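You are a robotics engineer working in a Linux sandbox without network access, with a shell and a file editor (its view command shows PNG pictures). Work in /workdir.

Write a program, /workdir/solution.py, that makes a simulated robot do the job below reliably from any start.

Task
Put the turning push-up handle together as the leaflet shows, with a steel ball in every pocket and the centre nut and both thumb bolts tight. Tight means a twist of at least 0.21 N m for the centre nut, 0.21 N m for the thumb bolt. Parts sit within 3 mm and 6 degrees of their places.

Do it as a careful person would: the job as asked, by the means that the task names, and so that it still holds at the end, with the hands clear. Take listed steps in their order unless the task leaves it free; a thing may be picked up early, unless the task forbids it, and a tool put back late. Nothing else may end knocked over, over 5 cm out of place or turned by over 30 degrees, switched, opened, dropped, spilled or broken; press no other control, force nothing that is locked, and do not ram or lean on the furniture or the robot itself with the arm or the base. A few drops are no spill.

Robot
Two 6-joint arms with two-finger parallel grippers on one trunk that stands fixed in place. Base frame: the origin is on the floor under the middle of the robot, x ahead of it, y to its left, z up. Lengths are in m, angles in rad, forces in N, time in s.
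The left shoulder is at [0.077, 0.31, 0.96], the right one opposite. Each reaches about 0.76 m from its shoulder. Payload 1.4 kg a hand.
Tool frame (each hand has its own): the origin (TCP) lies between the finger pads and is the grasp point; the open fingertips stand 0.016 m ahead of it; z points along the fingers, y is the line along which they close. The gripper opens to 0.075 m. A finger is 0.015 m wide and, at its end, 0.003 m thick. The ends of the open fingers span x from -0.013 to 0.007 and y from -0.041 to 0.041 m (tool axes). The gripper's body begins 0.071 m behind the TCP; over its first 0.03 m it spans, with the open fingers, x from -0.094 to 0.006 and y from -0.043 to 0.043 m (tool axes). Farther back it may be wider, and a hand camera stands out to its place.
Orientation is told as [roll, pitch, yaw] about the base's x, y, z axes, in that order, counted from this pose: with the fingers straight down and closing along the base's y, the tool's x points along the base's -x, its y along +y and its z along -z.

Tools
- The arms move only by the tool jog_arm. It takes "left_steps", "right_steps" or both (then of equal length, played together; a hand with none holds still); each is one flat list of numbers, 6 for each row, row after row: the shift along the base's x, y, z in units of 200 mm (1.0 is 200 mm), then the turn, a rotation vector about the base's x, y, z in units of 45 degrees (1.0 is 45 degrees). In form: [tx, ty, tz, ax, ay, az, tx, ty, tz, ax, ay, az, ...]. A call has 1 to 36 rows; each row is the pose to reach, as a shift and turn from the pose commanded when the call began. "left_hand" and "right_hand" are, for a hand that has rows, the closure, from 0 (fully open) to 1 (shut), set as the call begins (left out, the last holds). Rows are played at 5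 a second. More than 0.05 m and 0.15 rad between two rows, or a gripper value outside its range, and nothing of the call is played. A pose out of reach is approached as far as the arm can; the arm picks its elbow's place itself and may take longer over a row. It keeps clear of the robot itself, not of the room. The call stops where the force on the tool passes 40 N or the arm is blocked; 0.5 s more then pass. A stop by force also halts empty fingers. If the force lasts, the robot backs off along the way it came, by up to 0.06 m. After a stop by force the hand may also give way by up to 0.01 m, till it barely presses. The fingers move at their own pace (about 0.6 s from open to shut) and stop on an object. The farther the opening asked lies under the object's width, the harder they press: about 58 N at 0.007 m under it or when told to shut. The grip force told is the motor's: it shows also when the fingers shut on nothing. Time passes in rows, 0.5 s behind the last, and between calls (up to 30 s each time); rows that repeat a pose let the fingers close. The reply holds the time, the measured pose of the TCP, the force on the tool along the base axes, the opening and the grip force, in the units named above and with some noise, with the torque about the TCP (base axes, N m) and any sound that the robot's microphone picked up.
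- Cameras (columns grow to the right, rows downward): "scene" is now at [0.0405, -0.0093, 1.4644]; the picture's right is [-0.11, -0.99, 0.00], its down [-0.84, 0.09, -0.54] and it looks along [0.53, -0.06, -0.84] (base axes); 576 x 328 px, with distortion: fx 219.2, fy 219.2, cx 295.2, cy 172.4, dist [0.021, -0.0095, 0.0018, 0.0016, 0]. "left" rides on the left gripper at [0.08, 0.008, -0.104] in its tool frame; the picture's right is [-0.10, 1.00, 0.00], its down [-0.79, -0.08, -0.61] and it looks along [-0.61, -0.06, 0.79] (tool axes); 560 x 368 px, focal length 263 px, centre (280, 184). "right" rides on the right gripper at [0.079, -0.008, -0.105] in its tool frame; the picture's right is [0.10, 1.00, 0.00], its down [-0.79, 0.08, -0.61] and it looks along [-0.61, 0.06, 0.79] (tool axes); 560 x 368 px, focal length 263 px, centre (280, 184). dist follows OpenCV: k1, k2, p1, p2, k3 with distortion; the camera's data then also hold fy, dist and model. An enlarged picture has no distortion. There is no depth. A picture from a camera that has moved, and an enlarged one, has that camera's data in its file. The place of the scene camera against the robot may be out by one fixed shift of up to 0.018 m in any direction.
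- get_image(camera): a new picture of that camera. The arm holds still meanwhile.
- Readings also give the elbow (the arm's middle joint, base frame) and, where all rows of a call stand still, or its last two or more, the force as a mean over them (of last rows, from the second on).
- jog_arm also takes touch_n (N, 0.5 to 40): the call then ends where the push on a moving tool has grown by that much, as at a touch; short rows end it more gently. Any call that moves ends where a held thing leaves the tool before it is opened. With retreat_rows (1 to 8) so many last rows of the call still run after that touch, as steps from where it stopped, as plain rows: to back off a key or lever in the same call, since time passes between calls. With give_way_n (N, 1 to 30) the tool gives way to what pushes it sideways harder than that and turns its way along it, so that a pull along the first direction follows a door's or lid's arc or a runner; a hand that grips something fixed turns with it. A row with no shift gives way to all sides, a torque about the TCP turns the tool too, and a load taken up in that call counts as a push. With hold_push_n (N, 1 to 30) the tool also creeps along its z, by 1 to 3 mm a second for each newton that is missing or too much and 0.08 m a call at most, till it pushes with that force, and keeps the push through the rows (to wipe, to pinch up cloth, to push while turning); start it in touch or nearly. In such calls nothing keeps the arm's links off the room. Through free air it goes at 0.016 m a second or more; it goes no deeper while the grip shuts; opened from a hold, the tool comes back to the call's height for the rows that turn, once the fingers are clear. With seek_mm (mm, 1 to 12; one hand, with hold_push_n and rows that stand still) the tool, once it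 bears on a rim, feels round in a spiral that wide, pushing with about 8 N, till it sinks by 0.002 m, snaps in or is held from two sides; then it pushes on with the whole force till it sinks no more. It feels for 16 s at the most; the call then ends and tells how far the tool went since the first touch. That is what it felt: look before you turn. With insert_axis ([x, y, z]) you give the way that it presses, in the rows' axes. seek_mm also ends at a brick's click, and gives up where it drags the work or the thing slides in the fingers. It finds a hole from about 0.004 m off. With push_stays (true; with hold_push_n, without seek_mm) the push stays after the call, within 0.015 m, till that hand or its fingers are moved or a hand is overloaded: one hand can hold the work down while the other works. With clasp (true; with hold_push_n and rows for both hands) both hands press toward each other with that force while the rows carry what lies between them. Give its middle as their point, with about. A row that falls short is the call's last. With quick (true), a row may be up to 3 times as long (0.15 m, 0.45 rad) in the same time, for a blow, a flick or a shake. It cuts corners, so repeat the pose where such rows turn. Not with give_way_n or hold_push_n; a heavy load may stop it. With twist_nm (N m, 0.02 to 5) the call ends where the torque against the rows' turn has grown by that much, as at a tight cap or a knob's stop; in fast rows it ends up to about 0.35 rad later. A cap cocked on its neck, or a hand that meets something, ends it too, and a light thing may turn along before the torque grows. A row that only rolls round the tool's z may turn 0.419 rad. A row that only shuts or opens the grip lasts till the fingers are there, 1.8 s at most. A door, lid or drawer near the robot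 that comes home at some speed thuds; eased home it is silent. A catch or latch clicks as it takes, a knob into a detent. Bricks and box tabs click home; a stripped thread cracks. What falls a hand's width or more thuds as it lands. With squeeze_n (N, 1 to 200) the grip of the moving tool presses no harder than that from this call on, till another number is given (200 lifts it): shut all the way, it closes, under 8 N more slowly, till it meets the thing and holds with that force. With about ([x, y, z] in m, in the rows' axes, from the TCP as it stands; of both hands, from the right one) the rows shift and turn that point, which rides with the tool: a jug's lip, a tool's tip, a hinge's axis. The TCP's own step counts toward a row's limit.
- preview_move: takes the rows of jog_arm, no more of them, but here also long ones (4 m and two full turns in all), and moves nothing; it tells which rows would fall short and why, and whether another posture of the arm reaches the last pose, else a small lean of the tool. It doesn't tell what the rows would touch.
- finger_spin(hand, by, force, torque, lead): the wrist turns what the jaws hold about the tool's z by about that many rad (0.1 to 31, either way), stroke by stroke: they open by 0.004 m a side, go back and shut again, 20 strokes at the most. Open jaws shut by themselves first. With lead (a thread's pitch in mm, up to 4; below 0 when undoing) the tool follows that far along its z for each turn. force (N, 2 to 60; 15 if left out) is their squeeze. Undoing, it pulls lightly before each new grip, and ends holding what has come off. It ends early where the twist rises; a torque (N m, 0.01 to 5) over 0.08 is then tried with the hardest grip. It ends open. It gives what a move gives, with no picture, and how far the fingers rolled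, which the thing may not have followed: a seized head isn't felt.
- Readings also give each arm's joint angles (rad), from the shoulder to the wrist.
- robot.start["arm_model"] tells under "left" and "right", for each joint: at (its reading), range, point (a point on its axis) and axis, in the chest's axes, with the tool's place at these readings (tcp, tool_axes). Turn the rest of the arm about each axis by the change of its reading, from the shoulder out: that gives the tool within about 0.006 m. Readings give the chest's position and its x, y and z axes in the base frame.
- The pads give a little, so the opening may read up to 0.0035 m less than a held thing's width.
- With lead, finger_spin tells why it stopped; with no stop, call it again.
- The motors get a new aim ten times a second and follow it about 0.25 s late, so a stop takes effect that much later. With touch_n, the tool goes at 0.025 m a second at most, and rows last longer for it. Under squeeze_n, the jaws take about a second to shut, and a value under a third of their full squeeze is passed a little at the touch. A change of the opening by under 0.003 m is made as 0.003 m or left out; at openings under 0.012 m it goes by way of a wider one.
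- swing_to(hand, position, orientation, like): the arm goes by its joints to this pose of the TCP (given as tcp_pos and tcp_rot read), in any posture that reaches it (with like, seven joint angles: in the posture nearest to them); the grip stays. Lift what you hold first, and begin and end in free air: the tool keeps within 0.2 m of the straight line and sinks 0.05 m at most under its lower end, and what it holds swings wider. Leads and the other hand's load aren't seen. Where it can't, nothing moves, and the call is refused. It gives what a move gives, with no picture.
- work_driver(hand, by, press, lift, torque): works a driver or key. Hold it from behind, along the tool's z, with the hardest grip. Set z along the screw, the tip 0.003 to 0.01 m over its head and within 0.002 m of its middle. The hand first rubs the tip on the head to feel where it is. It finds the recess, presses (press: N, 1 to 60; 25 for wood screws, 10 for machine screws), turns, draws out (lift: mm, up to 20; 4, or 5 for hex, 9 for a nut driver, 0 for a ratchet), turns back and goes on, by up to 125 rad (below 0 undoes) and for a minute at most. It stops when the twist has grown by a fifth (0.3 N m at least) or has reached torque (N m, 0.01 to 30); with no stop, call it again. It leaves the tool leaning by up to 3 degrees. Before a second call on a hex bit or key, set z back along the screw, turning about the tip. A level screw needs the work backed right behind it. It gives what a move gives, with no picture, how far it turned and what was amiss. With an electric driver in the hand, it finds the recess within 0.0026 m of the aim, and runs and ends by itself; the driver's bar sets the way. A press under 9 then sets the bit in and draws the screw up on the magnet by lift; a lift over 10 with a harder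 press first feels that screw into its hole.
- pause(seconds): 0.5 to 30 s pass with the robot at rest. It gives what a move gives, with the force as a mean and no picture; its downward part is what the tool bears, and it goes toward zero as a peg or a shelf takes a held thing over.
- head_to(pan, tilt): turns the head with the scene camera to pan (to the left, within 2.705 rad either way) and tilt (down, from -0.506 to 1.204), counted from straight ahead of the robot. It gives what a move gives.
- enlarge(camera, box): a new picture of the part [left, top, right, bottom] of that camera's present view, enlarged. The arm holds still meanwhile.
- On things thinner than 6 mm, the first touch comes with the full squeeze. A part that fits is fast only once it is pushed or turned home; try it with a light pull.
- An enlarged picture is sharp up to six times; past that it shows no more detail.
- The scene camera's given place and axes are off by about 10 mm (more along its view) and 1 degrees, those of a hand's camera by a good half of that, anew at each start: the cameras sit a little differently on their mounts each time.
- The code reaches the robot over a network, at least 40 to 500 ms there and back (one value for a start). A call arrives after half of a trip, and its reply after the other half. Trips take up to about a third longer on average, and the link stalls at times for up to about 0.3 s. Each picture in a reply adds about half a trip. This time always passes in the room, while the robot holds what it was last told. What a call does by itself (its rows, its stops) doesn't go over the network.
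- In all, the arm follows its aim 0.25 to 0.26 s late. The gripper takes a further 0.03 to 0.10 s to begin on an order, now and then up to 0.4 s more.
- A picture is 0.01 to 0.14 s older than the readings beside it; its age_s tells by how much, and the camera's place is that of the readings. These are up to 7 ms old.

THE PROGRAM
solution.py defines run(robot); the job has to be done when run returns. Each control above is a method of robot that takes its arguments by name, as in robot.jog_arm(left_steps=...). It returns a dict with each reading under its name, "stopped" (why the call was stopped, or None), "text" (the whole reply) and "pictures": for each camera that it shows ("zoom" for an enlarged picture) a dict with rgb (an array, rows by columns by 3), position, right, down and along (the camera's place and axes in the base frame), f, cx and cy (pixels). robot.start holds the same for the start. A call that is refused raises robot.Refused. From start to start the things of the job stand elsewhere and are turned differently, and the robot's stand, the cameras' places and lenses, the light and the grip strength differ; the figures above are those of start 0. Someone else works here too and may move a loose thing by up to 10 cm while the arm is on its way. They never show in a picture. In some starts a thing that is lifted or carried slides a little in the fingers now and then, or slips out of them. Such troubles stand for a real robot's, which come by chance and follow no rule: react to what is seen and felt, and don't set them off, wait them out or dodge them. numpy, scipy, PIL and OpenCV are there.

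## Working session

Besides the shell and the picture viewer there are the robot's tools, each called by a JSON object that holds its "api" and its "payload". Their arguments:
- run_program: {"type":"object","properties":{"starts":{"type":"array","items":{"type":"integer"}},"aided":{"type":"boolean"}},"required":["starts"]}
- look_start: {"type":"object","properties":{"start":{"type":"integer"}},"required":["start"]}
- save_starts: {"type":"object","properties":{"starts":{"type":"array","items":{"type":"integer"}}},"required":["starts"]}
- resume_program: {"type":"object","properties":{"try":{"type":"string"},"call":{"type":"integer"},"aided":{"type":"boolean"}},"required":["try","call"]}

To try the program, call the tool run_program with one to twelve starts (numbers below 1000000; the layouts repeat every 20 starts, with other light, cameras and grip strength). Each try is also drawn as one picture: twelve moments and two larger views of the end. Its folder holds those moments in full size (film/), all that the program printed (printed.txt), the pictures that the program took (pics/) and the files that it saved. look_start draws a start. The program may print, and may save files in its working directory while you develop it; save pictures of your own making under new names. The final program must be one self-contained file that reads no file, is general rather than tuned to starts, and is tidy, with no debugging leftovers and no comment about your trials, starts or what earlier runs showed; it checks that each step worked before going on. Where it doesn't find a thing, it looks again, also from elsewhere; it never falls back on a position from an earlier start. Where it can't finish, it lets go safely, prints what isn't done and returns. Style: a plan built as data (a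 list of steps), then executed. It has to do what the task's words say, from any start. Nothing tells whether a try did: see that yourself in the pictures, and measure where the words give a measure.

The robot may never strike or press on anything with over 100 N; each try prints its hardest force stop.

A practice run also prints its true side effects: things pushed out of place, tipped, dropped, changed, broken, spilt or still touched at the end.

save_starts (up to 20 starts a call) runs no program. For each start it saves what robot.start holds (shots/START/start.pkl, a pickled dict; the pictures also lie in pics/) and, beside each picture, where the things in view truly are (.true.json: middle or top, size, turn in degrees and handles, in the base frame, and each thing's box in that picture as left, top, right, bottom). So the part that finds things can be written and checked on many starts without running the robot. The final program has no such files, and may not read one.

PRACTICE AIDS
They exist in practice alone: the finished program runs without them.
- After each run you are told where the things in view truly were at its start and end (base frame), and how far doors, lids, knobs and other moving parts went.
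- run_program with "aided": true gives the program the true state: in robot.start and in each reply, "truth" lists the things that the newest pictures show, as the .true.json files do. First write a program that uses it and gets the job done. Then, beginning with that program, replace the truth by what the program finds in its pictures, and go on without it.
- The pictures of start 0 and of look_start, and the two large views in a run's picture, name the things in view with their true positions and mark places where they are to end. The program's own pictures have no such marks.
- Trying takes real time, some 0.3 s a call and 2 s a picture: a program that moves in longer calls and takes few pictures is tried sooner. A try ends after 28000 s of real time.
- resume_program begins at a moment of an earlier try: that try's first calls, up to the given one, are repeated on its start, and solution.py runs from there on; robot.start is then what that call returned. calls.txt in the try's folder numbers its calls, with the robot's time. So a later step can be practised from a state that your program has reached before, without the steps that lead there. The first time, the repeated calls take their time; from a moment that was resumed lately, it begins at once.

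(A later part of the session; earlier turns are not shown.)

View /workdir/pics/m.png

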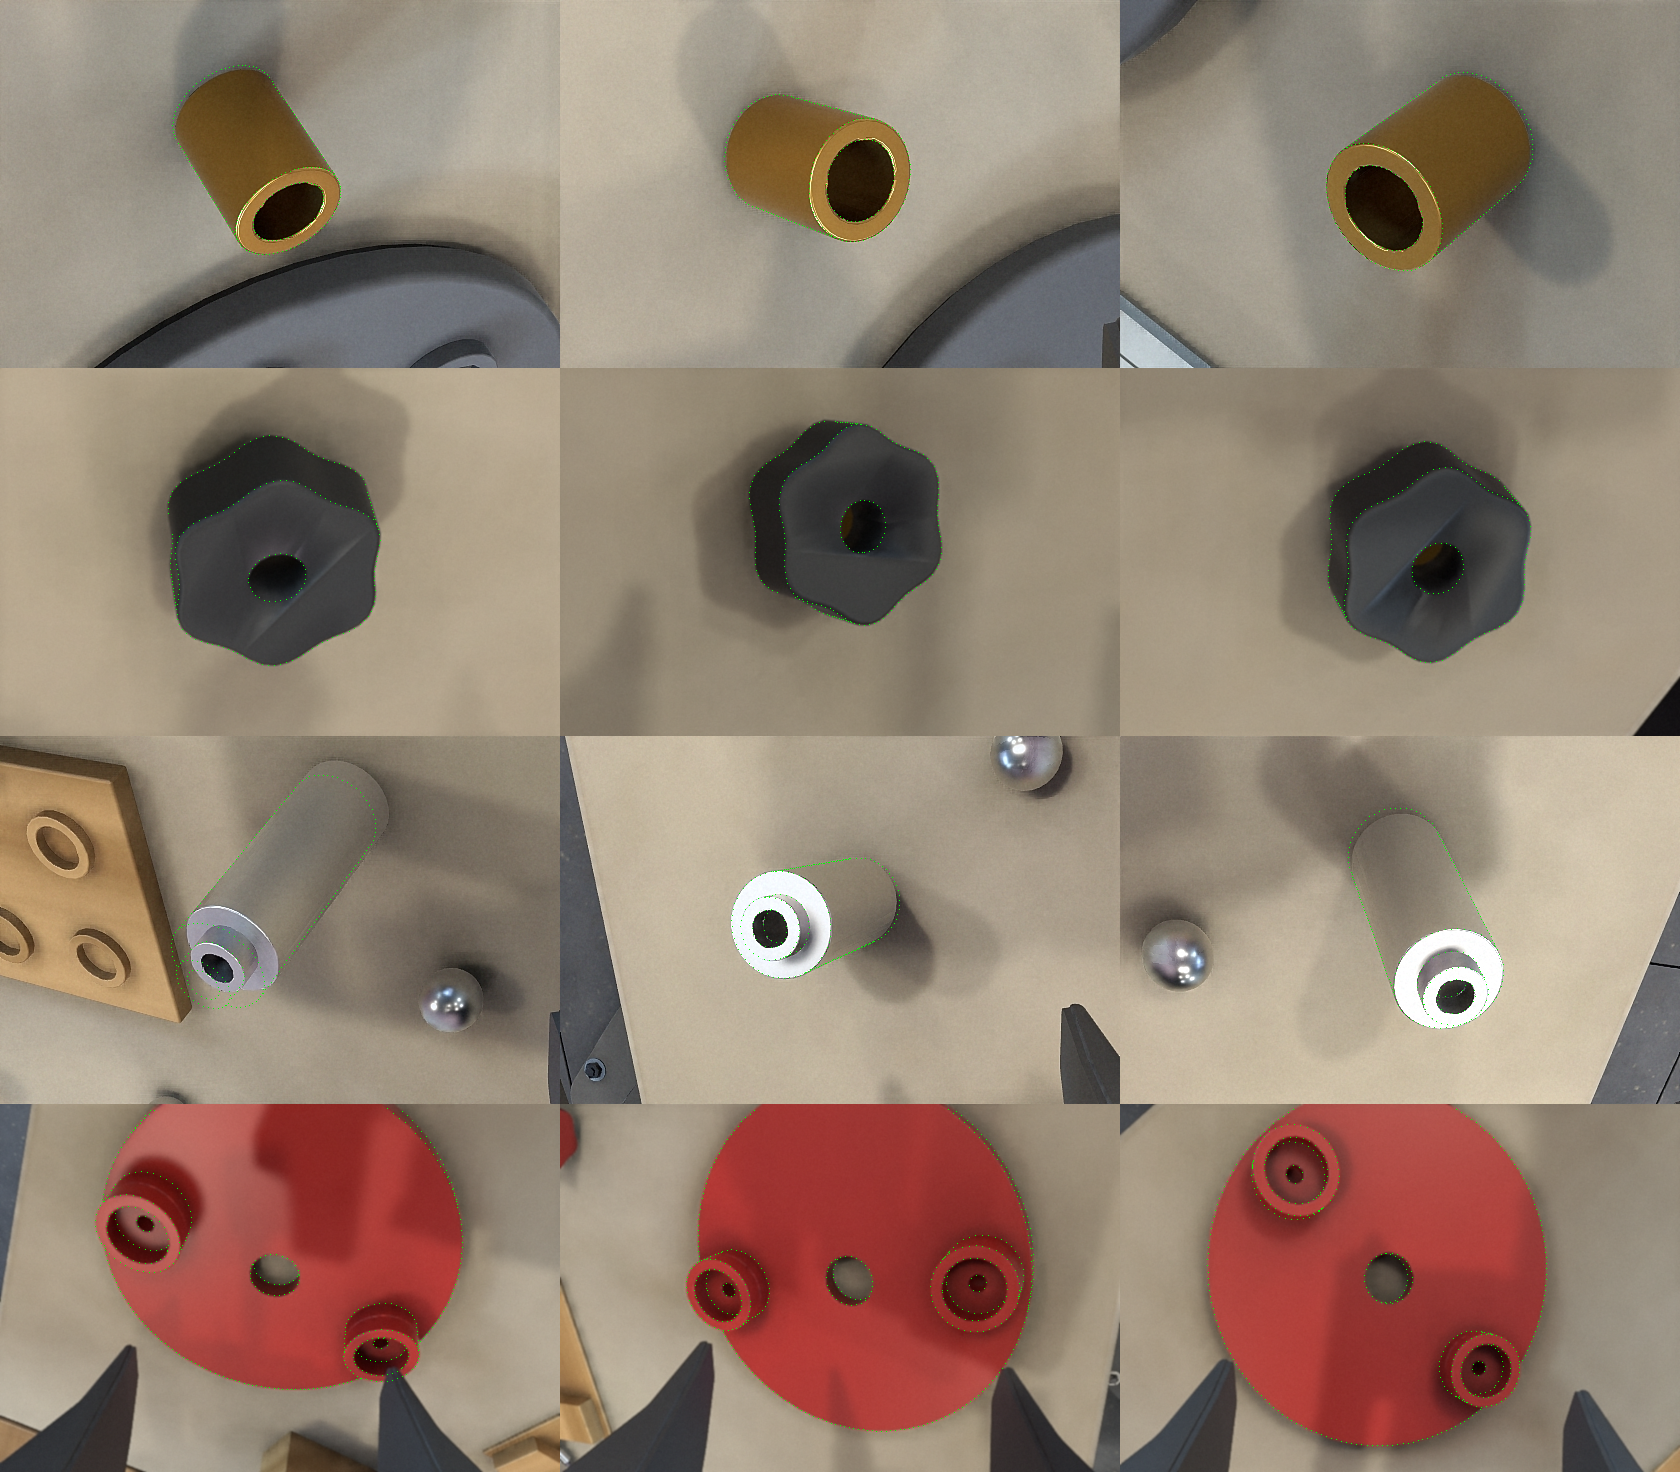

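```bash
cd /workdir; ls; ls src dev runs; wc -l src/* dev/*.py; cat src/a_geometry.py
```

```text
dev
pics
runs
shots
solution.py
src
start0
dev:
__pycache__
base.pkl
base0.py
cal.pkl
fing.pkl
kin0.py
lib.py
mont.py
poses.pkl
show.py
t0.py
t1.py
t2.py
t3.py
t4.py
t5.py
t6.py
t7.py
t8.py
t9.py
vis0.py

runs:
002_start0
003_start0
004_start0
004_start1
004_start10
005_start0
005_start10
006_start10

src:
a_geometry.py
b_shapes.py
d_fit.py
  167 src/a_geometry.py
  129 src/b_shapes.py
  146 src/d_fit.py
   80 dev/base0.py
   19 dev/kin0.py
   52 dev/lib.py
   13 dev/mont.py
    9 dev/show.py
    5 dev/t0.py
    8 dev/t1.py
    9 dev/t2.py
   14 dev/t3.py
    9 dev/t4.py
   30 dev/t5.py
   19 dev/t6.py
   16 dev/t7.py
   32 dev/t8.py
   30 dev/t9.py
  160 dev/vis0.py
  947 total
"""Assembles the turning push-up handle: balls, bush, disc, nut, uprights, bar, bolts.

Parts are found with the head camera and measured by fitting edge models to the hand
cameras' pictures. The arms are calibrated on the handle's base at the start. The job
itself is the list PLAN at the end of this file.
"""
import itertools
from dataclasses import dataclass, field

import cv2
import numpy as np
from scipy import ndimage
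from scipy.optimize import least_squares
from scipy.spatial import ConvexHull
from scipy.spatial.transform import Rotation

# ---------------------------------------------------------------- geometry

EX, EY, EZ = np.eye(3)
DEG = np.pi / 180
TABLE_Z = 0.74


class Trouble(Exception):
    """A step did not work."""


def unit(v):
    return v / (np.linalg.norm(v, axis=-1, keepdims=True) + 1e-12)


def norm(v):
    return float(np.linalg.norm(v))


def rot(v):
    """Rotation matrix of a rotation vector."""
    return cv2.Rodrigues(np.asarray(v, float))[0]


def rotvec(R):
    return Rotation.from_matrix(R).as_rotvec()


def rx(a):
    return rot((a, 0, 0))


def ry(a):
    return rot((0, a, 0))


def rz(a):
    return rot((0, 0, a))


def pose(R=None, p=(0, 0, 0)):
    T = np.eye(4)
    if R is not None:
        T[:3, :3] = R
    T[:3, 3] = p
    return T


def inv(T):
    return pose(T[:3, :3].T, -T[:3, :3].T @ T[:3, 3])


def apply(T, P):
    return np.asarray(P, float) @ T[:3, :3].T + T[:3, 3]


def shifted(T, d):
    return pose(T[:3, :3], T[:3, 3] + d)


def turned(T, w, pivot):
    """T turned by the rotation vector w about a point."""
    R = rot(w)
    return pose(R @ T[:3, :3], pivot + R @ (T[:3, 3] - pivot))


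def swing(a, b):
    """Shortest rotation vector that takes direction a to direction b."""
    axis = np.cross(a, b)
    return unit(axis) * np.arctan2(norm(axis), a @ b)


def offset(A, B):
    """Shift and turn that take pose A to pose B."""
    return np.r_[B[:3, 3] - A[:3, 3], rotvec(B[:3, :3] @ A[:3, :3].T)]


def moved(T, x):
    return pose(rot(x[3:]) @ T[:3, :3], T[:3, 3] + x[:3])


def heading(v):
    return float(np.arctan2(v[1], v[0]))


def wrap(a, period=2 * np.pi):
    return (a + period / 2) % period - period / 2


def tilt(T):
    return float(np.arccos(np.clip(T[2, 2], -1, 1)))


def standing(xy, yaw=0.0, z=TABLE_Z):
    return pose(rz(yaw), (xy[0], xy[1], z))


# ---------------------------------------------------------------- arm kinematics

SIDE = {"left": 1, "right": -1}
DOWN = np.diag([-1.0, 1.0, -1.0])
UPPER_ARM, FOREARM, WRIST = 0.264, (0.245, 0.06), 0.074
HAND = np.array([-0.044, 0, -0.1663])
JOINT_LOW = np.array([-2.5, -1.536, -1.536, -3.107, -1.536, -2.059])
JOINT_HIGH = np.array([2.5, 2.059, 1.483, -0.035, 1.536, 2.059])


def shoulder(hand):
    return np.array([0.06, 0.3 * SIDE[hand], 0.96])


def links(hand, q):
    """Elbow, wrist pitch joint, wrist centre and tool pose at the joint angles q."""
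    R = rz(q[0])
    p = shoulder(hand) + 0.02 * R[:, 0]
    points = []
    for angle, link in zip(q[1:4], ((0, 0, UPPER_ARM), (FOREARM[0], 0, FOREARM[1]), (0, 0, -WRIST))):
        R = R @ ry(angle)
        p = p + R @ link
        points.append(p)
    R = R @ rx(q[4]) @ rz(q[5])
    return np.array(points), pose(R @ DOWN, p + R @ HAND)


def forward(hand, q):
    return links(hand, q)[1]


def inverse(hand, T):
    """Joint angles for one tool pose or a stack of them; NaN where out of reach."""
    R = T[..., :3, :3] @ DOWN
    w = T[..., :3, 3] - R @ HAND - shoulder(hand)
    pan = np.arctan2(w[..., 1], w[..., 0])
    c, s = np.cos(pan)[..., None], np.sin(pan)[..., None]
    ahead, across = c * R[..., 0, :] + s * R[..., 1, :], c * R[..., 1, :] - s * R[..., 0, :]
    pitch = np.arctan2(ahead[..., 2], R[..., 2, 2])
    x = np.hypot(w[..., 0], w[..., 1]) - 0.02 + WRIST * np.sin(pitch)
    z = w[..., 2] + WRIST * np.cos(pitch)
    fore = np.hypot(*FOREARM)
    cos_bend = (x * x + z * z - UPPER_ARM ** 2 - fore ** 2) / (2 * UPPER_ARM * fore)
    bend = np.where(abs(cos_bend) <= 1, np.arccos(np.clip(cos_bend, -1, 1)), np.nan)
    lift = np.arctan2(x, z) - np.arctan2(fore * np.sin(bend), UPPER_ARM + fore * np.cos(bend))
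    elbow = bend - np.arctan2(*FOREARM)
    return np.stack([pan, lift, elbow, pitch - lift - elbow, np.arcsin(np.clip(-across[..., 2], -1, 1)),
                     np.arctan2(across[..., 0], across[..., 1])], -1)


def slack(q):
    """How far the joints are from their ends and the elbow from being straight (rad)."""
    room = np.minimum(q - JOINT_LOW, JOINT_HIGH - q).min(-1)
    return np.nan_to_num(np.minimum(room, 0.5 * (q[..., 2] + np.arctan2(*FOREARM))), nan=-1.0)
```

```bash
cd /workdir; cat src/b_shapes.py; cat src/d_fit.py
```

```text
# ---------------------------------------------------------------- edge models

GRAIN = 0.0004


class Shape:
    """A part's edges, for fitting to pictures, and its solids, for what they hide."""

    def __init__(self):
        self.edges = np.zeros((0, 13))  # point, tangent, two face normals, outline-only flag
        self.flanks = []                # surfaces of revolution: frame, heights, radii
        self.tubes = []                 # x, y, inner and outer radius, bottom, top
        self.hulls = []                 # convex solids as half-spaces
        self.sphere = None

    def edge(self, P, tangent, n1, n2, outline_only=False):
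        columns = [np.broadcast_to(c, P.shape) for c in (P, tangent, n1, n2)]
        self.edges = np.vstack([self.edges, np.c_[np.hstack(columns), np.full(len(P), outline_only)]])
        return self

    def line(self, a, b, n1=(0, 0, 0), n2=(0, 0, 0), outline_only=False):
        a, b = np.array(a, float), np.array(b, float)
        count = max(3, int(norm(b - a) / GRAIN))
        P = a + np.outer((np.arange(count) + 0.5) / count, b - a)
        return self.edge(P, unit(b - a), n1, n2, outline_only)

    def circle(self, x, y, z, r, face=1, wall=1, outline_only=False):
        """Rim between a flat face (up 1, down -1) and a wall (outer 1, inner -1)."""
        a = np.linspace(0, 2 * np.pi, int(2 * np.pi * r / GRAIN), endpoint=False)
        out = np.c_[np.cos(a), np.sin(a), 0 * a]
        return self.edge((x, y, z) + r * out, np.cross(EZ, out), face * EZ, wall * out, outline_only)

    def flank(self, z, r, frame=np.eye(4)):
        heights = np.arange(z[0] + GRAIN, z[-1], GRAIN)
        self.flanks.append((frame, heights, np.interp(heights, z, r)))
        return self

    def tube(self, inner, outer, z0, z1, x=0.0, y=0.0, rims=True):
        self.tubes.append((x, y, inner, outer, z0, z1))
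        if z1 - z0 > 0.0048:
            self.flank((z0 + 0.0005, z1 - 0.0005), (outer, outer), pose(p=(x, y, 0)))
        if rims:
            self.circle(x, y, z1, outer).circle(x, y, z0, outer, -1)
            if inner:
                self.circle(x, y, z1, inner, 1, -1).circle(x, y, z0, inner, -1, -1)
        return self

    def hull(self, points):
        self.hulls.append(np.unique(ConvexHull(points).equations.round(7), axis=0))
        return self

    def box(self, low, high):
        span = np.array([low, high], float)
        for i, j, k in ((0, 1, 2), (1, 2, 0), (2, 0, 1)):
            for s, t in itertools.product((0, 1), repeat=2):
                a = np.zeros(3)
                a[i], a[j], a[k] = span[0, i], span[s, j], span[t, k]
                self.line(a, a + np.eye(3)[i] * (span[1, i] - span[0, i]),
                          np.eye(3)[j] * (2 * s - 1), np.eye(3)[k] * (2 * t - 1))
        return self.hull(list(itertools.product(*span.T)))

    def star(self, radius, lobe, z0, z1):
        """Six-lobed knob with a lobe along x."""
        def outline(count):
            a = np.linspace(0, 2 * np.pi, count, endpoint=False)
            P = (radius + lobe * np.cos(6 * a))[:, None] * np.c_[np.cos(a), np.sin(a), 0 * a]
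            return P, unit(np.roll(P, -1, 0) - np.roll(P, 1, 0))
        P, along = outline(216)
        self.edge(P + z1 * EZ, along, EZ, np.cross(along, EZ))
        self.edge(P + z0 * EZ, along, -EZ, np.cross(along, EZ))
        P, _ = outline(72)
        faces = np.cross(unit(np.roll(P, -1, 0) - P), EZ)
        for i in np.flatnonzero((np.arange(72) + 2) % 12 < 5):
            self.line(P[i] + (z0 + 0.001) * EZ, P[i] + (z1 - 0.001) * EZ, faces[i - 1], faces[i], True)
        self.tubes.append((0, 0, 0, radius - lobe, z0, z1))
        return self

    def outline(self, eye, spacing):
        """Points and tangents of the edges turned to an eye, about `spacing` apart."""
        stride = max(1, int(round(spacing / GRAIN)))
        E = self.edges[::stride]
        sight = eye - E[:, :3]
        front1, front2 = (sight * E[:, 6:9]).sum(1) >= 0, (sight * E[:, 9:12]).sum(1) >= 0
        E = E[np.where(E[:, 12] > 0, front1 != front2, front1 | front2)]
        points, tangents = [E[:, :3]], [E[:, 3:6]]
        for frame, z, r in self.flanks:
            e = apply(inv(frame), eye)
            slope, z, r = np.gradient(r, z)[::stride], z[::stride], r[::stride]
            cosine = (r + slope * (e[2] - z)) / max(np.hypot(e[0], e[1]), 1e-6)
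            slope, z, r, cosine = (v[abs(cosine) < 0.98] for v in (slope, z, r, cosine))
            for side in (1, -1):
                a = heading(e) + side * np.arccos(cosine)
                points.append(apply(frame, np.c_[r * np.cos(a), r * np.sin(a), z]))
                tangents.append(np.c_[slope * np.cos(a), slope * np.sin(a), 1 + 0 * a] @ frame[:3, :3].T)
        if self.sphere:
            sight, share = unit(eye), self.sphere / norm(eye)
            a = np.linspace(0, 2 * np.pi, max(24, 126 // stride), endpoint=False)
            out = np.c_[np.cos(a), np.sin(a), 0 * a] @ rot(swing(EZ, sight)).T
            points.append(self.sphere * (share * sight + np.sqrt(max(1 - share ** 2, 0)) * out))
            tangents.append(np.cross(sight, out))
        return np.vstack(points), np.vstack(tangents)

    def hides(self, eye, P, skin=0.0002):
        """Which of the points lie behind this part, seen from the eye."""
        reach = np.linalg.norm(P - eye, axis=1)
        D = (P - eye) / reach[:, None] + 1e-9
        hidden = np.zeros(len(P), bool)
        flat = D[:, 0] ** 2 + D[:, 1] ** 2
        for x, y, inner, outer, z0, z1 in self.tubes:
            ox, oy = eye[0] - x, eye[1] - y
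            t0, t1 = (z0 + skin - eye[2]) / D[:, 2], (z1 - skin - eye[2]) / D[:, 2]
            mid = -(ox * D[:, 0] + oy * D[:, 1]) / flat
            half = np.sqrt(np.maximum(mid * mid - (ox * ox + oy * oy - (outer - skin) ** 2) / flat, 0))
            near = np.maximum(np.maximum(np.minimum(t0, t1), mid - half), 0)
            far = np.minimum(np.minimum(np.maximum(t0, t1), mid + half), reach)
            through = far > near
            if inner:
                widest = np.maximum(*(np.hypot(ox + t * D[:, 0], oy + t * D[:, 1]) for t in (near, far)))
                through &= widest > inner + skin
            hidden |= through
        for planes in self.hulls:
            rate = D @ planes[:, :3].T + 1e-12
            t = -(planes[:, :3] @ eye + planes[:, 3] + skin) / rate
            near, far = np.where(rate < 0, t, 0).max(1), np.where(rate > 0, t, 9).min(1)
            hidden |= np.maximum(near, 0) < np.minimum(far, reach)
        if self.sphere:
            t = np.clip(-D @ eye, 0, reach)
            hidden |= np.linalg.norm(eye + t[:, None] * D, axis=1) < self.sphere - skin
        return hidden
# ---------------------------------------------------------------- pictures and model fitting

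class View:
    """One picture with its camera's pose and the things known to stand in its way."""

    def __init__(self, picture, camera=None, screens=()):
        self.rgb = np.ascontiguousarray(picture["rgb"][..., :3])
        self.f, self.centre = picture["f"], np.array([picture["cx"], picture["cy"]]) - 0.5
        self.size = np.array(self.rgb.shape[1::-1])
        U, _, V = np.linalg.svd(np.c_[picture["right"], picture["down"], picture["along"]])
        self.told = pose(U @ V, picture["position"])
        self.camera = self.told if camera is None else camera
        self.screens = list(screens)
        self.tones = cv2.GaussianBlur(np.log(self.rgb.astype(np.float32) + 20), (0, 0), 0.8)
        self._slopes = None

    def pixels(self, P):
        Q = apply(inv(self.camera), P)
        return self.f * Q[..., :2] / np.maximum(Q[..., 2:], 1e-3) + self.centre

    def rays(self, uv):
        xy = (np.asarray(uv, float) - self.centre) / self.f
        return unit(np.concatenate([xy, np.ones_like(xy[..., :1])], -1)) @ self.camera[:3, :3].T

    def on_level(self, uv, z):
        rays, eye = self.rays(uv), self.camera[:3, 3]
        return eye + rays * (z - eye[2]) / np.minimum(rays[..., 2:], -1e-3)

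    def scale(self, point):
        """Pixels to the metre at a point."""
        return self.f / norm(point - self.camera[:3, 3])

    def shows(self, P, screens=(), border=4):
        uv = self.pixels(P)
        shown = ((uv > border) & (uv < self.size - 1 - border)).all(1)
        for shape, T in self.screens + list(screens):
            if shown.any():
                local = inv(T)
                shown[shown] = ~shape.hides(apply(local, self.camera[:3, 3]), apply(local, P[shown]), -0.0006)
        return shown

    def trace(self, shape, T, screens=(), spacing=5):
        """Points, pixels and pixel normals of the edges that a part at T should show."""
        eye = apply(inv(T), self.camera[:3, 3])
        P, along = shape.outline(eye, spacing / self.scale(T[:3, 3]))
        free = ~shape.hides(eye, P)
        P, along = apply(T, P[free]), along[free] @ T[:3, :3].T
        shown = self.shows(P, screens)
        P, uv = P[shown], self.pixels(P[shown])
        along = unit(self.pixels(P + 1e-4 * along[shown]) - uv)
        return P, uv, np.c_[along[:, 1], -along[:, 0]]

    def colours(self, uv, image=None):
        uv = np.asarray(uv, np.float32)
        return cv2.remap(self.tones if image is None else image, uv[..., 0], uv[..., 1],
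                         cv2.INTER_LINEAR, borderMode=cv2.BORDER_REPLICATE)

    def find_edges(self, uv, normal, spread):
        """Distance along each normal to the likeliest edge, and how clear that edge is."""
        reach = int(min(3 * spread + 2, 40))
        steps, along = np.arange(-reach - 1, reach + 2), np.c_[-normal[:, 1], normal[:, 0]]
        line = sum(self.colours((uv + t * along)[:, None] + steps[:, None] * normal[:, None])
                   for t in (-1.5, 0, 1.5))
        slope = np.linalg.norm(line[:, 2:] - line[:, :-2], axis=2) / 6
        inner = slope[:, 1:-1]
        peaks = np.where((inner >= slope[:, 2:]) & (inner > slope[:, :-2]), inner, 0)
        best = (peaks / (peaks + 0.06) * np.exp(-0.5 * (steps[2:-2] / (1.5 * spread)) ** 2)).argmax(1)
        rows = np.arange(len(uv))
        a, b, c = (slope[rows, best + k] for k in range(3))
        distance = steps[2:-2][best] + np.clip(0.5 * (a - c) / np.minimum(a - 2 * b + c, -1e-6), -0.5, 0.5)
        return distance, np.where(peaks[rows, best] > 0, b * b / (b * b + 0.025 ** 2), 0)

    def slopes(self):
        """Edge strength in eight directions."""
        if self._slopes is None:
            gx, gy = (cv2.Sobel(self.tones, cv2.CV_32F, k, 1 - k, scale=1 / 8) for k in (1, 0))
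            xx, xy, yy = (gx * gx).sum(2), (gx * gy).sum(2), (gy * gy).sum(2)
            strength = [np.sqrt(np.maximum(c * c * xx + 2 * c * s * xy + s * s * yy, 0))
                        for c, s in ((float(np.cos(a)), float(np.sin(a))) for a in np.arange(8) * np.pi / 8)]
            clear = [np.maximum(strength[k] - strength[k - 4], 0) for k in range(8)]
            self._slopes = [cv2.GaussianBlur(g / (g + 0.04), (0, 0), 1.5) for g in clear]
        return self._slopes

    def best_shift(self, uv, normal, reach):
        """The shift in the picture that lays these edges best on the picture's, and its score."""
        bins = np.round(np.arctan2(normal[:, 1], normal[:, 0]) / (np.pi / 8)).astype(int) % 8
        padded = [cv2.copyMakeBorder(g, reach, reach, reach, reach, cv2.BORDER_CONSTANT) for g in self.slopes()]
        score = np.zeros((2 * reach + 1,) * 2, np.float32)
        for (x, y), k in zip(np.round(uv).astype(int), bins):
            score += padded[k][y:y + 2 * reach + 1, x:x + 2 * reach + 1]
        y, x = np.unravel_index(score.argmax(), score.shape)
        return np.array([x - reach, y - reach]), float(score.max()) / max(len(uv), 1)


@dataclass
class Fit:
    pose: np.ndarray
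    quality: float                  # share of the expected edges that were found in place
    count: int                      # edge points that were expected
    weight: np.ndarray = None       # information about the shift and turn


def belief(shift, turn, axes=np.eye(3)):
    """Information matrix from the spreads of a shift and a turn along given axes."""
    A = np.kron(np.eye(2), axes)
    spreads = np.r_[np.broadcast_to(shift, 3), np.broadcast_to(turn, 3)]
    return A @ np.diag(spreads ** -2.0) @ A.T


def fit(views, shape, T, prior, anchor=None, screens=(), spreads=(6, 4, 3, 2, 1.5, 1, 1)):
    """Moves a part's pose till its edges lie on the pictures', held to `anchor` by `prior`."""
    anchor = T if anchor is None else anchor
    shapes = shape if isinstance(shape, list) else [shape] * len(views)
    for spread in spreads:
        rates, distances, weights = [], [], []
        for view, model in zip(views, shapes):
            P, uv, normal = view.trace(model, T, screens)
            if len(P):
                distance, weight = view.find_edges(uv, normal, spread)
                rate = np.stack([((view.pixels(P + 1e-5 * e) - uv) * normal).sum(1) for e in np.eye(3)], 1) / 1e-5
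                rates.append(np.c_[rate, np.cross(P - T[:3, 3], rate)])
                distances.append(distance)
                weights.append(weight)
        if sum(map(len, rates)) < 8:
            return Fit(T, 0.0, 0, np.zeros((6, 6)))
        J, distance, weight = np.vstack(rates), np.concatenate(distances), np.concatenate(weights)
        x, pull = np.zeros(6), prior @ offset(T, anchor)
        for _ in range(4):
            trust = weight / (1 + ((distance - J @ x) / spread) ** 2) ** 2 / (4 * spread ** 2)
            H = J.T @ (J * trust[:, None])
            x = np.linalg.solve(H + prior, J.T @ (trust * distance) + pull)
        T = moved(T, x)
    found = weight * (abs(distance - J @ x) < 1.5)
    return Fit(T, float(found.mean()), len(found), H)


def slide(view, shape, T, reach, screens=(), level=True):
    """Shifts a part by up to `reach`, on its level or across the view, to where its edges show."""
    P, uv, normal = view.trace(shape, T, screens)
    if len(P) < 8:
        return T, 0.0
    middle = P.mean(0)
    shift, score = view.best_shift(uv, normal, int(np.clip(reach * view.scale(middle), 2, 150)))
    uv, eye = view.pixels(middle) + shift, view.camera[:3, 3]
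    place = view.on_level(uv, middle[2]) if level else eye + view.rays(uv) * norm(middle - eye)
    return shifted(T, place - middle), score
```

```bash
cd /workdir; cat dev/lib.py; cat dev/base0.py; cat solution.py
```

```text
import glob,pickle,json,sys
for _f in sorted(glob.glob('/workdir/src/*.py')): exec(compile(open(_f).read(),_f,'exec'))
from PIL import Image
np.set_printoptions(precision=4,suppress=True,linewidth=170)
def load(run):
    L=pickle.load(open(f'/workdir/runs/{run}/log.pkl','rb'))
    fs=sorted(glob.glob(f'/workdir/runs/{run}/pics/*.png'),key=lambda f:int(f.split('/')[-1].split('_')[0]))
    ps=[p for e in L for p in e['reply']['pictures'].values()]
    for p,f in zip(ps[::-1],fs[::-1]): p['file']=f
    return L
def pic(e):
    p=dict(list(e['reply']['pictures'].values())[0]); p['rgb']=np.array(Image.open(p['file']).convert('RGB')); return p
def tagged(run,name): return [e for e in load(run) if e.get('tag',('',))[0]==name]
def grid(ims,cols,out='/workdir/pics/m.png'):
    h=max(i.shape[0] for i in ims); w=max(i.shape[1] for i in ims); W=np.zeros((h*((len(ims)+cols-1)//cols),w*cols,3),np.uint8)
    for k,i in enumerate(ims): W[(k//cols)*h:(k//cols)*h+i.shape[0],(k%cols)*w:(k%cols)*w+i.shape[1]]=i
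    Image.fromarray(W).save(out)
def draw(v,items,k=1,screens=(),text=''):
    im=cv2.resize(v.rgb,None,fx=k,fy=k,interpolation=cv2.INTER_CUBIC)
    for i,(sh,T) in enumerate(items):
        P,uv,n=v.trace(sh,T,screens,5)
        for u in uv: cv2.circle(im,tuple(np.round((u+.5)*k-.5).astype(int).tolist()),1 if k>1 else 0,[(0,255,0),(0,255,255),(255,255,0)][i%3],-1)
    if text: cv2.putText(im,text,(4,14),0,0.45,(255,255,0),1)
    return im
def calview(e,s):
    v=View(pic(e)); h=e['args']['camera']; c=pickle.load(open('/workdir/dev/cal.pkl','rb'))[s,h]
    X=shifted(forward(h,inverse(h,v.told@inv(c['M0']))+c['dq']),c['p0']); v.camera=X@c['M']; return v
def dims(vs,Ts,make,d,keys,prior,sigs=(4,3,2,2,1.5,1,1)):
    d=dict(d); Ts=list(Ts); T0=list(Ts); nk=len(keys)
    for sg in sigs:
        sh=make(d); shs=[make({**d,k:d[k]+1e-4}) for k in keys]; blocks=[]
        for i,(v,T) in enumerate(zip(vs,Ts)):
            P,uv,n=v.trace(sh,T,(),4); dd,w=v.find_edges(uv,n,sg); eye=apply(inv(T),v.camera[:3,3])
            rate=np.stack([((v.pixels(P+1e-5*e)-uv)*n).sum(1) for e in np.eye(3)],1)/1e-5
            from scipy.spatial import cKDTree
            K=[]
            for s2 in shs:
                Q=apply(T,s2.outline(eye,GRAIN)[0]); dist,j=cKDTree(Q).query(P); K.append(np.where(dist<4e-4,((Q[j]-P)*rate).sum(1)/1e-4,0))
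            K=np.array(K).T; sc=v.scale(T[:3,3]); K[abs(K)<0.15*sc]=0
            blocks.append((np.c_[rate,np.cross(P-T[:3,3],rate)],K,dd,w))
        N=6*len(vs)+nk; x=np.zeros(N)
        for it in range(4):
            H=np.zeros((N,N)); g=np.zeros(N); H[N-nk:,N-nk:]=np.eye(nk)*1e6
            for i,(J,K,dd,w) in enumerate(blocks):
                ix=np.r_[6*i:6*i+6,N-nk:N]; A=np.c_[J,K]; r=dd-A@x[ix]; ww=w/(1+(r/sg)**2)**2/(4*sg*sg)
                H[np.ix_(ix,ix)]+=A.T@(A*ww[:,None]); g[ix]+=A.T@(ww*dd)
                H[6*i:6*i+6,6*i:6*i+6]+=prior; g[6*i:6*i+6]+=prior@offset(Ts[i],T0[i])
            x=np.linalg.solve(H,g)
        Ts=[moved(T,x[6*i:6*i+6]) for i,T in enumerate(Ts)]
        for k,dx in zip(keys,x[N-nk:]): d[k]+=dx
    print({k:round(float(d[k])*1000,2) for k in keys})
    return d,Ts
"""Early experiment helpers."""
import numpy as np, pickle, time
from scipy.spatial.transform import Rotation as Rot
np.set_printoptions(precision=4,suppress=True,linewidth=170)
DOWN=np.diag([-1.,1,-1])
def rot(v): return Rot.from_rotvec(v).as_matrix()
def rotvec(R): return Rot.from_matrix(R).as_rotvec()
def rx(a): c,s=np.cos(a),np.sin(a); return np.array([[1,0,0],[0,c,-s],[0,s,c]])
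def ry(a): c,s=np.cos(a),np.sin(a); return np.array([[c,0,s],[0,1,0],[-s,0,c]])
def rz(a): c,s=np.cos(a),np.sin(a); return np.array([[c,-s,0],[s,c,0],[0,0,1]])
def pose(R,p):
    T=np.eye(4); T[:3,:3]=R; T[:3,3]=p; return T
inv=np.linalg.inv
SIDE={'left':1,'right':-1}
LO=np.array([-2.5,-1.53589,0.03491-np.pi/2,-1.53589-np.pi/2,-1.53589,-2.05949]); HI=np.array([2.5,2.05949,3.05433-np.pi/2,1.53589-np.pi/2,1.53589,2.05949])
def fk(h,q):
    R=rz(q[0]); p=np.array([0.06,0.3*SIDE[h],0.96])+R@[0.02,0,0]
    R=R@ry(q[1]); p=p+R@[0,0,0.264]
    R=R@ry(q[2]); p=p+R@[0.245,0,0.06]
    R=R@ry(q[3]); p=p+R@[0,0,-0.074]
    R=R@rx(q[4])@rz(q[5]); p=p+R@[-0.044,0,-0.1663]
    return pose(R@DOWN,p)
def ik(h,T):
    R=T[:3,:3]@DOWN; w=T[:3,3]-R@[-0.044,0,-0.1663]-[0.06,0.3*SIDE[h],0.96]
    a=np.arctan2(w[1],w[0]); M=rz(-a)@R
    b=np.arcsin(np.clip(-M[1,2],-1,1)); p3=np.arctan2(M[0,2],M[2,2]); c=np.arctan2(M[1,0],M[1,1])
    x=np.hypot(w[0],w[1])-0.02+0.074*np.sin(p3); z=w[2]+0.074*np.cos(p3)
    L1,L2=0.264,np.hypot(0.245,0.06); d=np.hypot(x,z)
    ce=(d*d-L1*L1-L2*L2)/(2*L1*L2)
    if abs(ce)>1: return None
    e=np.arccos(ce); p1=np.arctan2(x,z)-np.arctan2(L2*np.sin(e),L1+L2*np.cos(e))
    q3=e-np.arctan2(0.245,0.06)
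    return np.array([a,p1,q3,p3-p1-q3,b,c])
def ok(q,m=0.05): return q is not None and (q>LO+m).all() and (q<HI-m).all()
def joints(h,r):
    j=r[h+'_joint angles']; s=SIDE[h]
    return np.array([-s*j[0],j[1],j[3]-np.pi/2,j[4]-np.pi/2,s*(j[5]-np.pi/2),s*j[6]])
def tcp(h,r): return pose(Rot.from_euler('xyz',r[h+'_tcp_rot']).as_matrix()@DOWN,r[h+'_tcp_pos'])
def tool(yaw=0,pitch=0,roll=0): return rz(np.radians(yaw))@ry(np.radians(pitch))@rx(np.radians(roll))@DOWN
class Bot:
    def __init__(s,robot):
        s.robot=robot; s.r=robot.start; s.log=[]; s.n=0
        s.cmd={h:tcp(h,s.r) for h in SIDE}
    def call(s,name,**k):
        r=getattr(s.robot,name)(**k); s.n+=1
        if 'clock' in r: s.r=r
        e={a:b for a,b in r.items() if a!='pictures'}
        e['pictures']={c:{a:b for a,b in p.items() if a!='rgb'} for c,p in r.get('pictures',{}).items()}
        s.log.append(dict(n=s.n,name=name,args=k,reply=e,cmd={h:v.copy() for h,v in s.cmd.items()},last={a:b for a,b in s.r.items() if a not in('pictures','truth','text')}))
        return r
    def save(s): pickle.dump(s.log,open('log.pkl','wb'))
    def play(s,h,Ts,**k):
        for i in range(0,len(Ts),36):
            C=s.cmd[h]; rows=[]
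            for T in Ts[i:i+36]:
                rows+=list((T[:3,3]-C[:3,3])/0.2)+list(rotvec(T[:3,:3]@C[:3,:3].T)/(np.pi/4))
            s.cmd[h]=T.copy()
            r=s.call('jog_arm',**{h+'_steps':[float(x) for x in rows]},**k)
            if r['stopped']: print('STOP',r['stopped']); s.cmd[h]=tcp(h,r); break
        return r
    def line(s,h,T,step=0.03,hold=0,**k):
        C=s.cmd[h]; d=T[:3,3]-C[:3,3]; w=rotvec(T[:3,:3]@C[:3,:3].T)
        n=int(max(1,np.ceil(np.linalg.norm(d)/step),np.ceil(np.linalg.norm(w)/0.13)))
        return s.play(h,[pose(rot(w*t)@C[:3,:3],C[:3,3]+d*t) for t in np.arange(1,n+1)/n]+[T]*hold,**k)
    def joint(s,h,T,hold=0,**k):
        q0=ik(h,s.cmd[h]); q1=ik(h,T); n=1
        while True:
            Ts=[fk(h,q0+(q1-q0)*t) for t in np.arange(n+1)/n]
            if all(np.linalg.norm(a[:3,3]-b[:3,3])<0.04 and np.linalg.norm(rotvec(a[:3,:3]@b[:3,:3].T))<0.14 for a,b in zip(Ts,Ts[1:])): break
            n+=1
        return s.play(h,Ts[1:]+[T]*hold,**k)
    def grip(s,h,gap,**k): return s.play(h,[s.cmd[h]]*3,**{h+'_hand':float(np.clip(1-gap/0.075,0,1))},**k)
    def zoom(s,cam,uv,z):
        W,H=(576,328) if cam=='scene' else (560,368)
        w,hh=W/z,H/z; l=np.clip(uv[0]-w/2,0,W-w); t=np.clip(uv[1]-hh/2,0,H-hh)
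        return s.call('enlarge',camera=cam,box=[float(l),float(t),float(l+w),float(t+hh)])['pictures']['zoom']
    def pic(s,cam): return s.call('get_image',camera=cam)['pictures'][cam]
def proj(p,X):
    d=np.asarray(X)-p['position']; z=d@p['along']
    return np.stack([p['cx']+p['f']*(d@p['right'])/z,p['cy']+p['f']*(d@p['down'])/z],-1)
import sys; sys.path.insert(0,'/workdir/dev')
from vis0 import *
def run(robot):
    b=Bot(robot); s=10
    cal=pickle.load(open('/workdir/dev/cal.pkl','rb'))
    def cam(h):
        c=cal[s,h]; X=fk(h,ik(h,tcp(h,b.r))+c['dq']); X[:3,3]+=c['p0']; return X@c['M']
    def px(h,P): Q=apply(inv(cam(h)),P); return Q[:2]/Q[2]*263.1+[280,184]
    park={h:pose(tool(),[0.25,0.40*SIDE[h],1.0]) for h in SIDE}
    for h in SIDE: b.joint(h,park[h])
    L=pose(rz(np.radians(-90))@ry(np.radians(-55))@DOWN,[0.40,0.08,0.90]); print(ik('left',L))
    b.joint('left',pose(L[:3,:3],L[:3,3]+[0,0,.08])); b.joint('left',L,hold=2)
    for yaw in (0,45,90,135,-45):
      for g in (0.075,0.0):
        X=pose(tool(yaw),[0.40,-0.10,0.88]); print(yaw,ok(ik('right',X)))
        if not ok(ik('right',X)): continue
        b.joint('right',X,hold=3,right_hand=1-g/0.075); b.pic('right'); b.log[-1]['tag']=('own',g)
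        b.pic('left'); b.log[-1]['tag']=('g0',g)
        b.zoom('left',px('left',X[:3,3]+[0,0,.04]),2.3); b.log[-1]['tag']=('g1',g)
        b.zoom('left',px('left',X[:3,3]),5); b.log[-1]['tag']=('g2',g)
    b.save()
```

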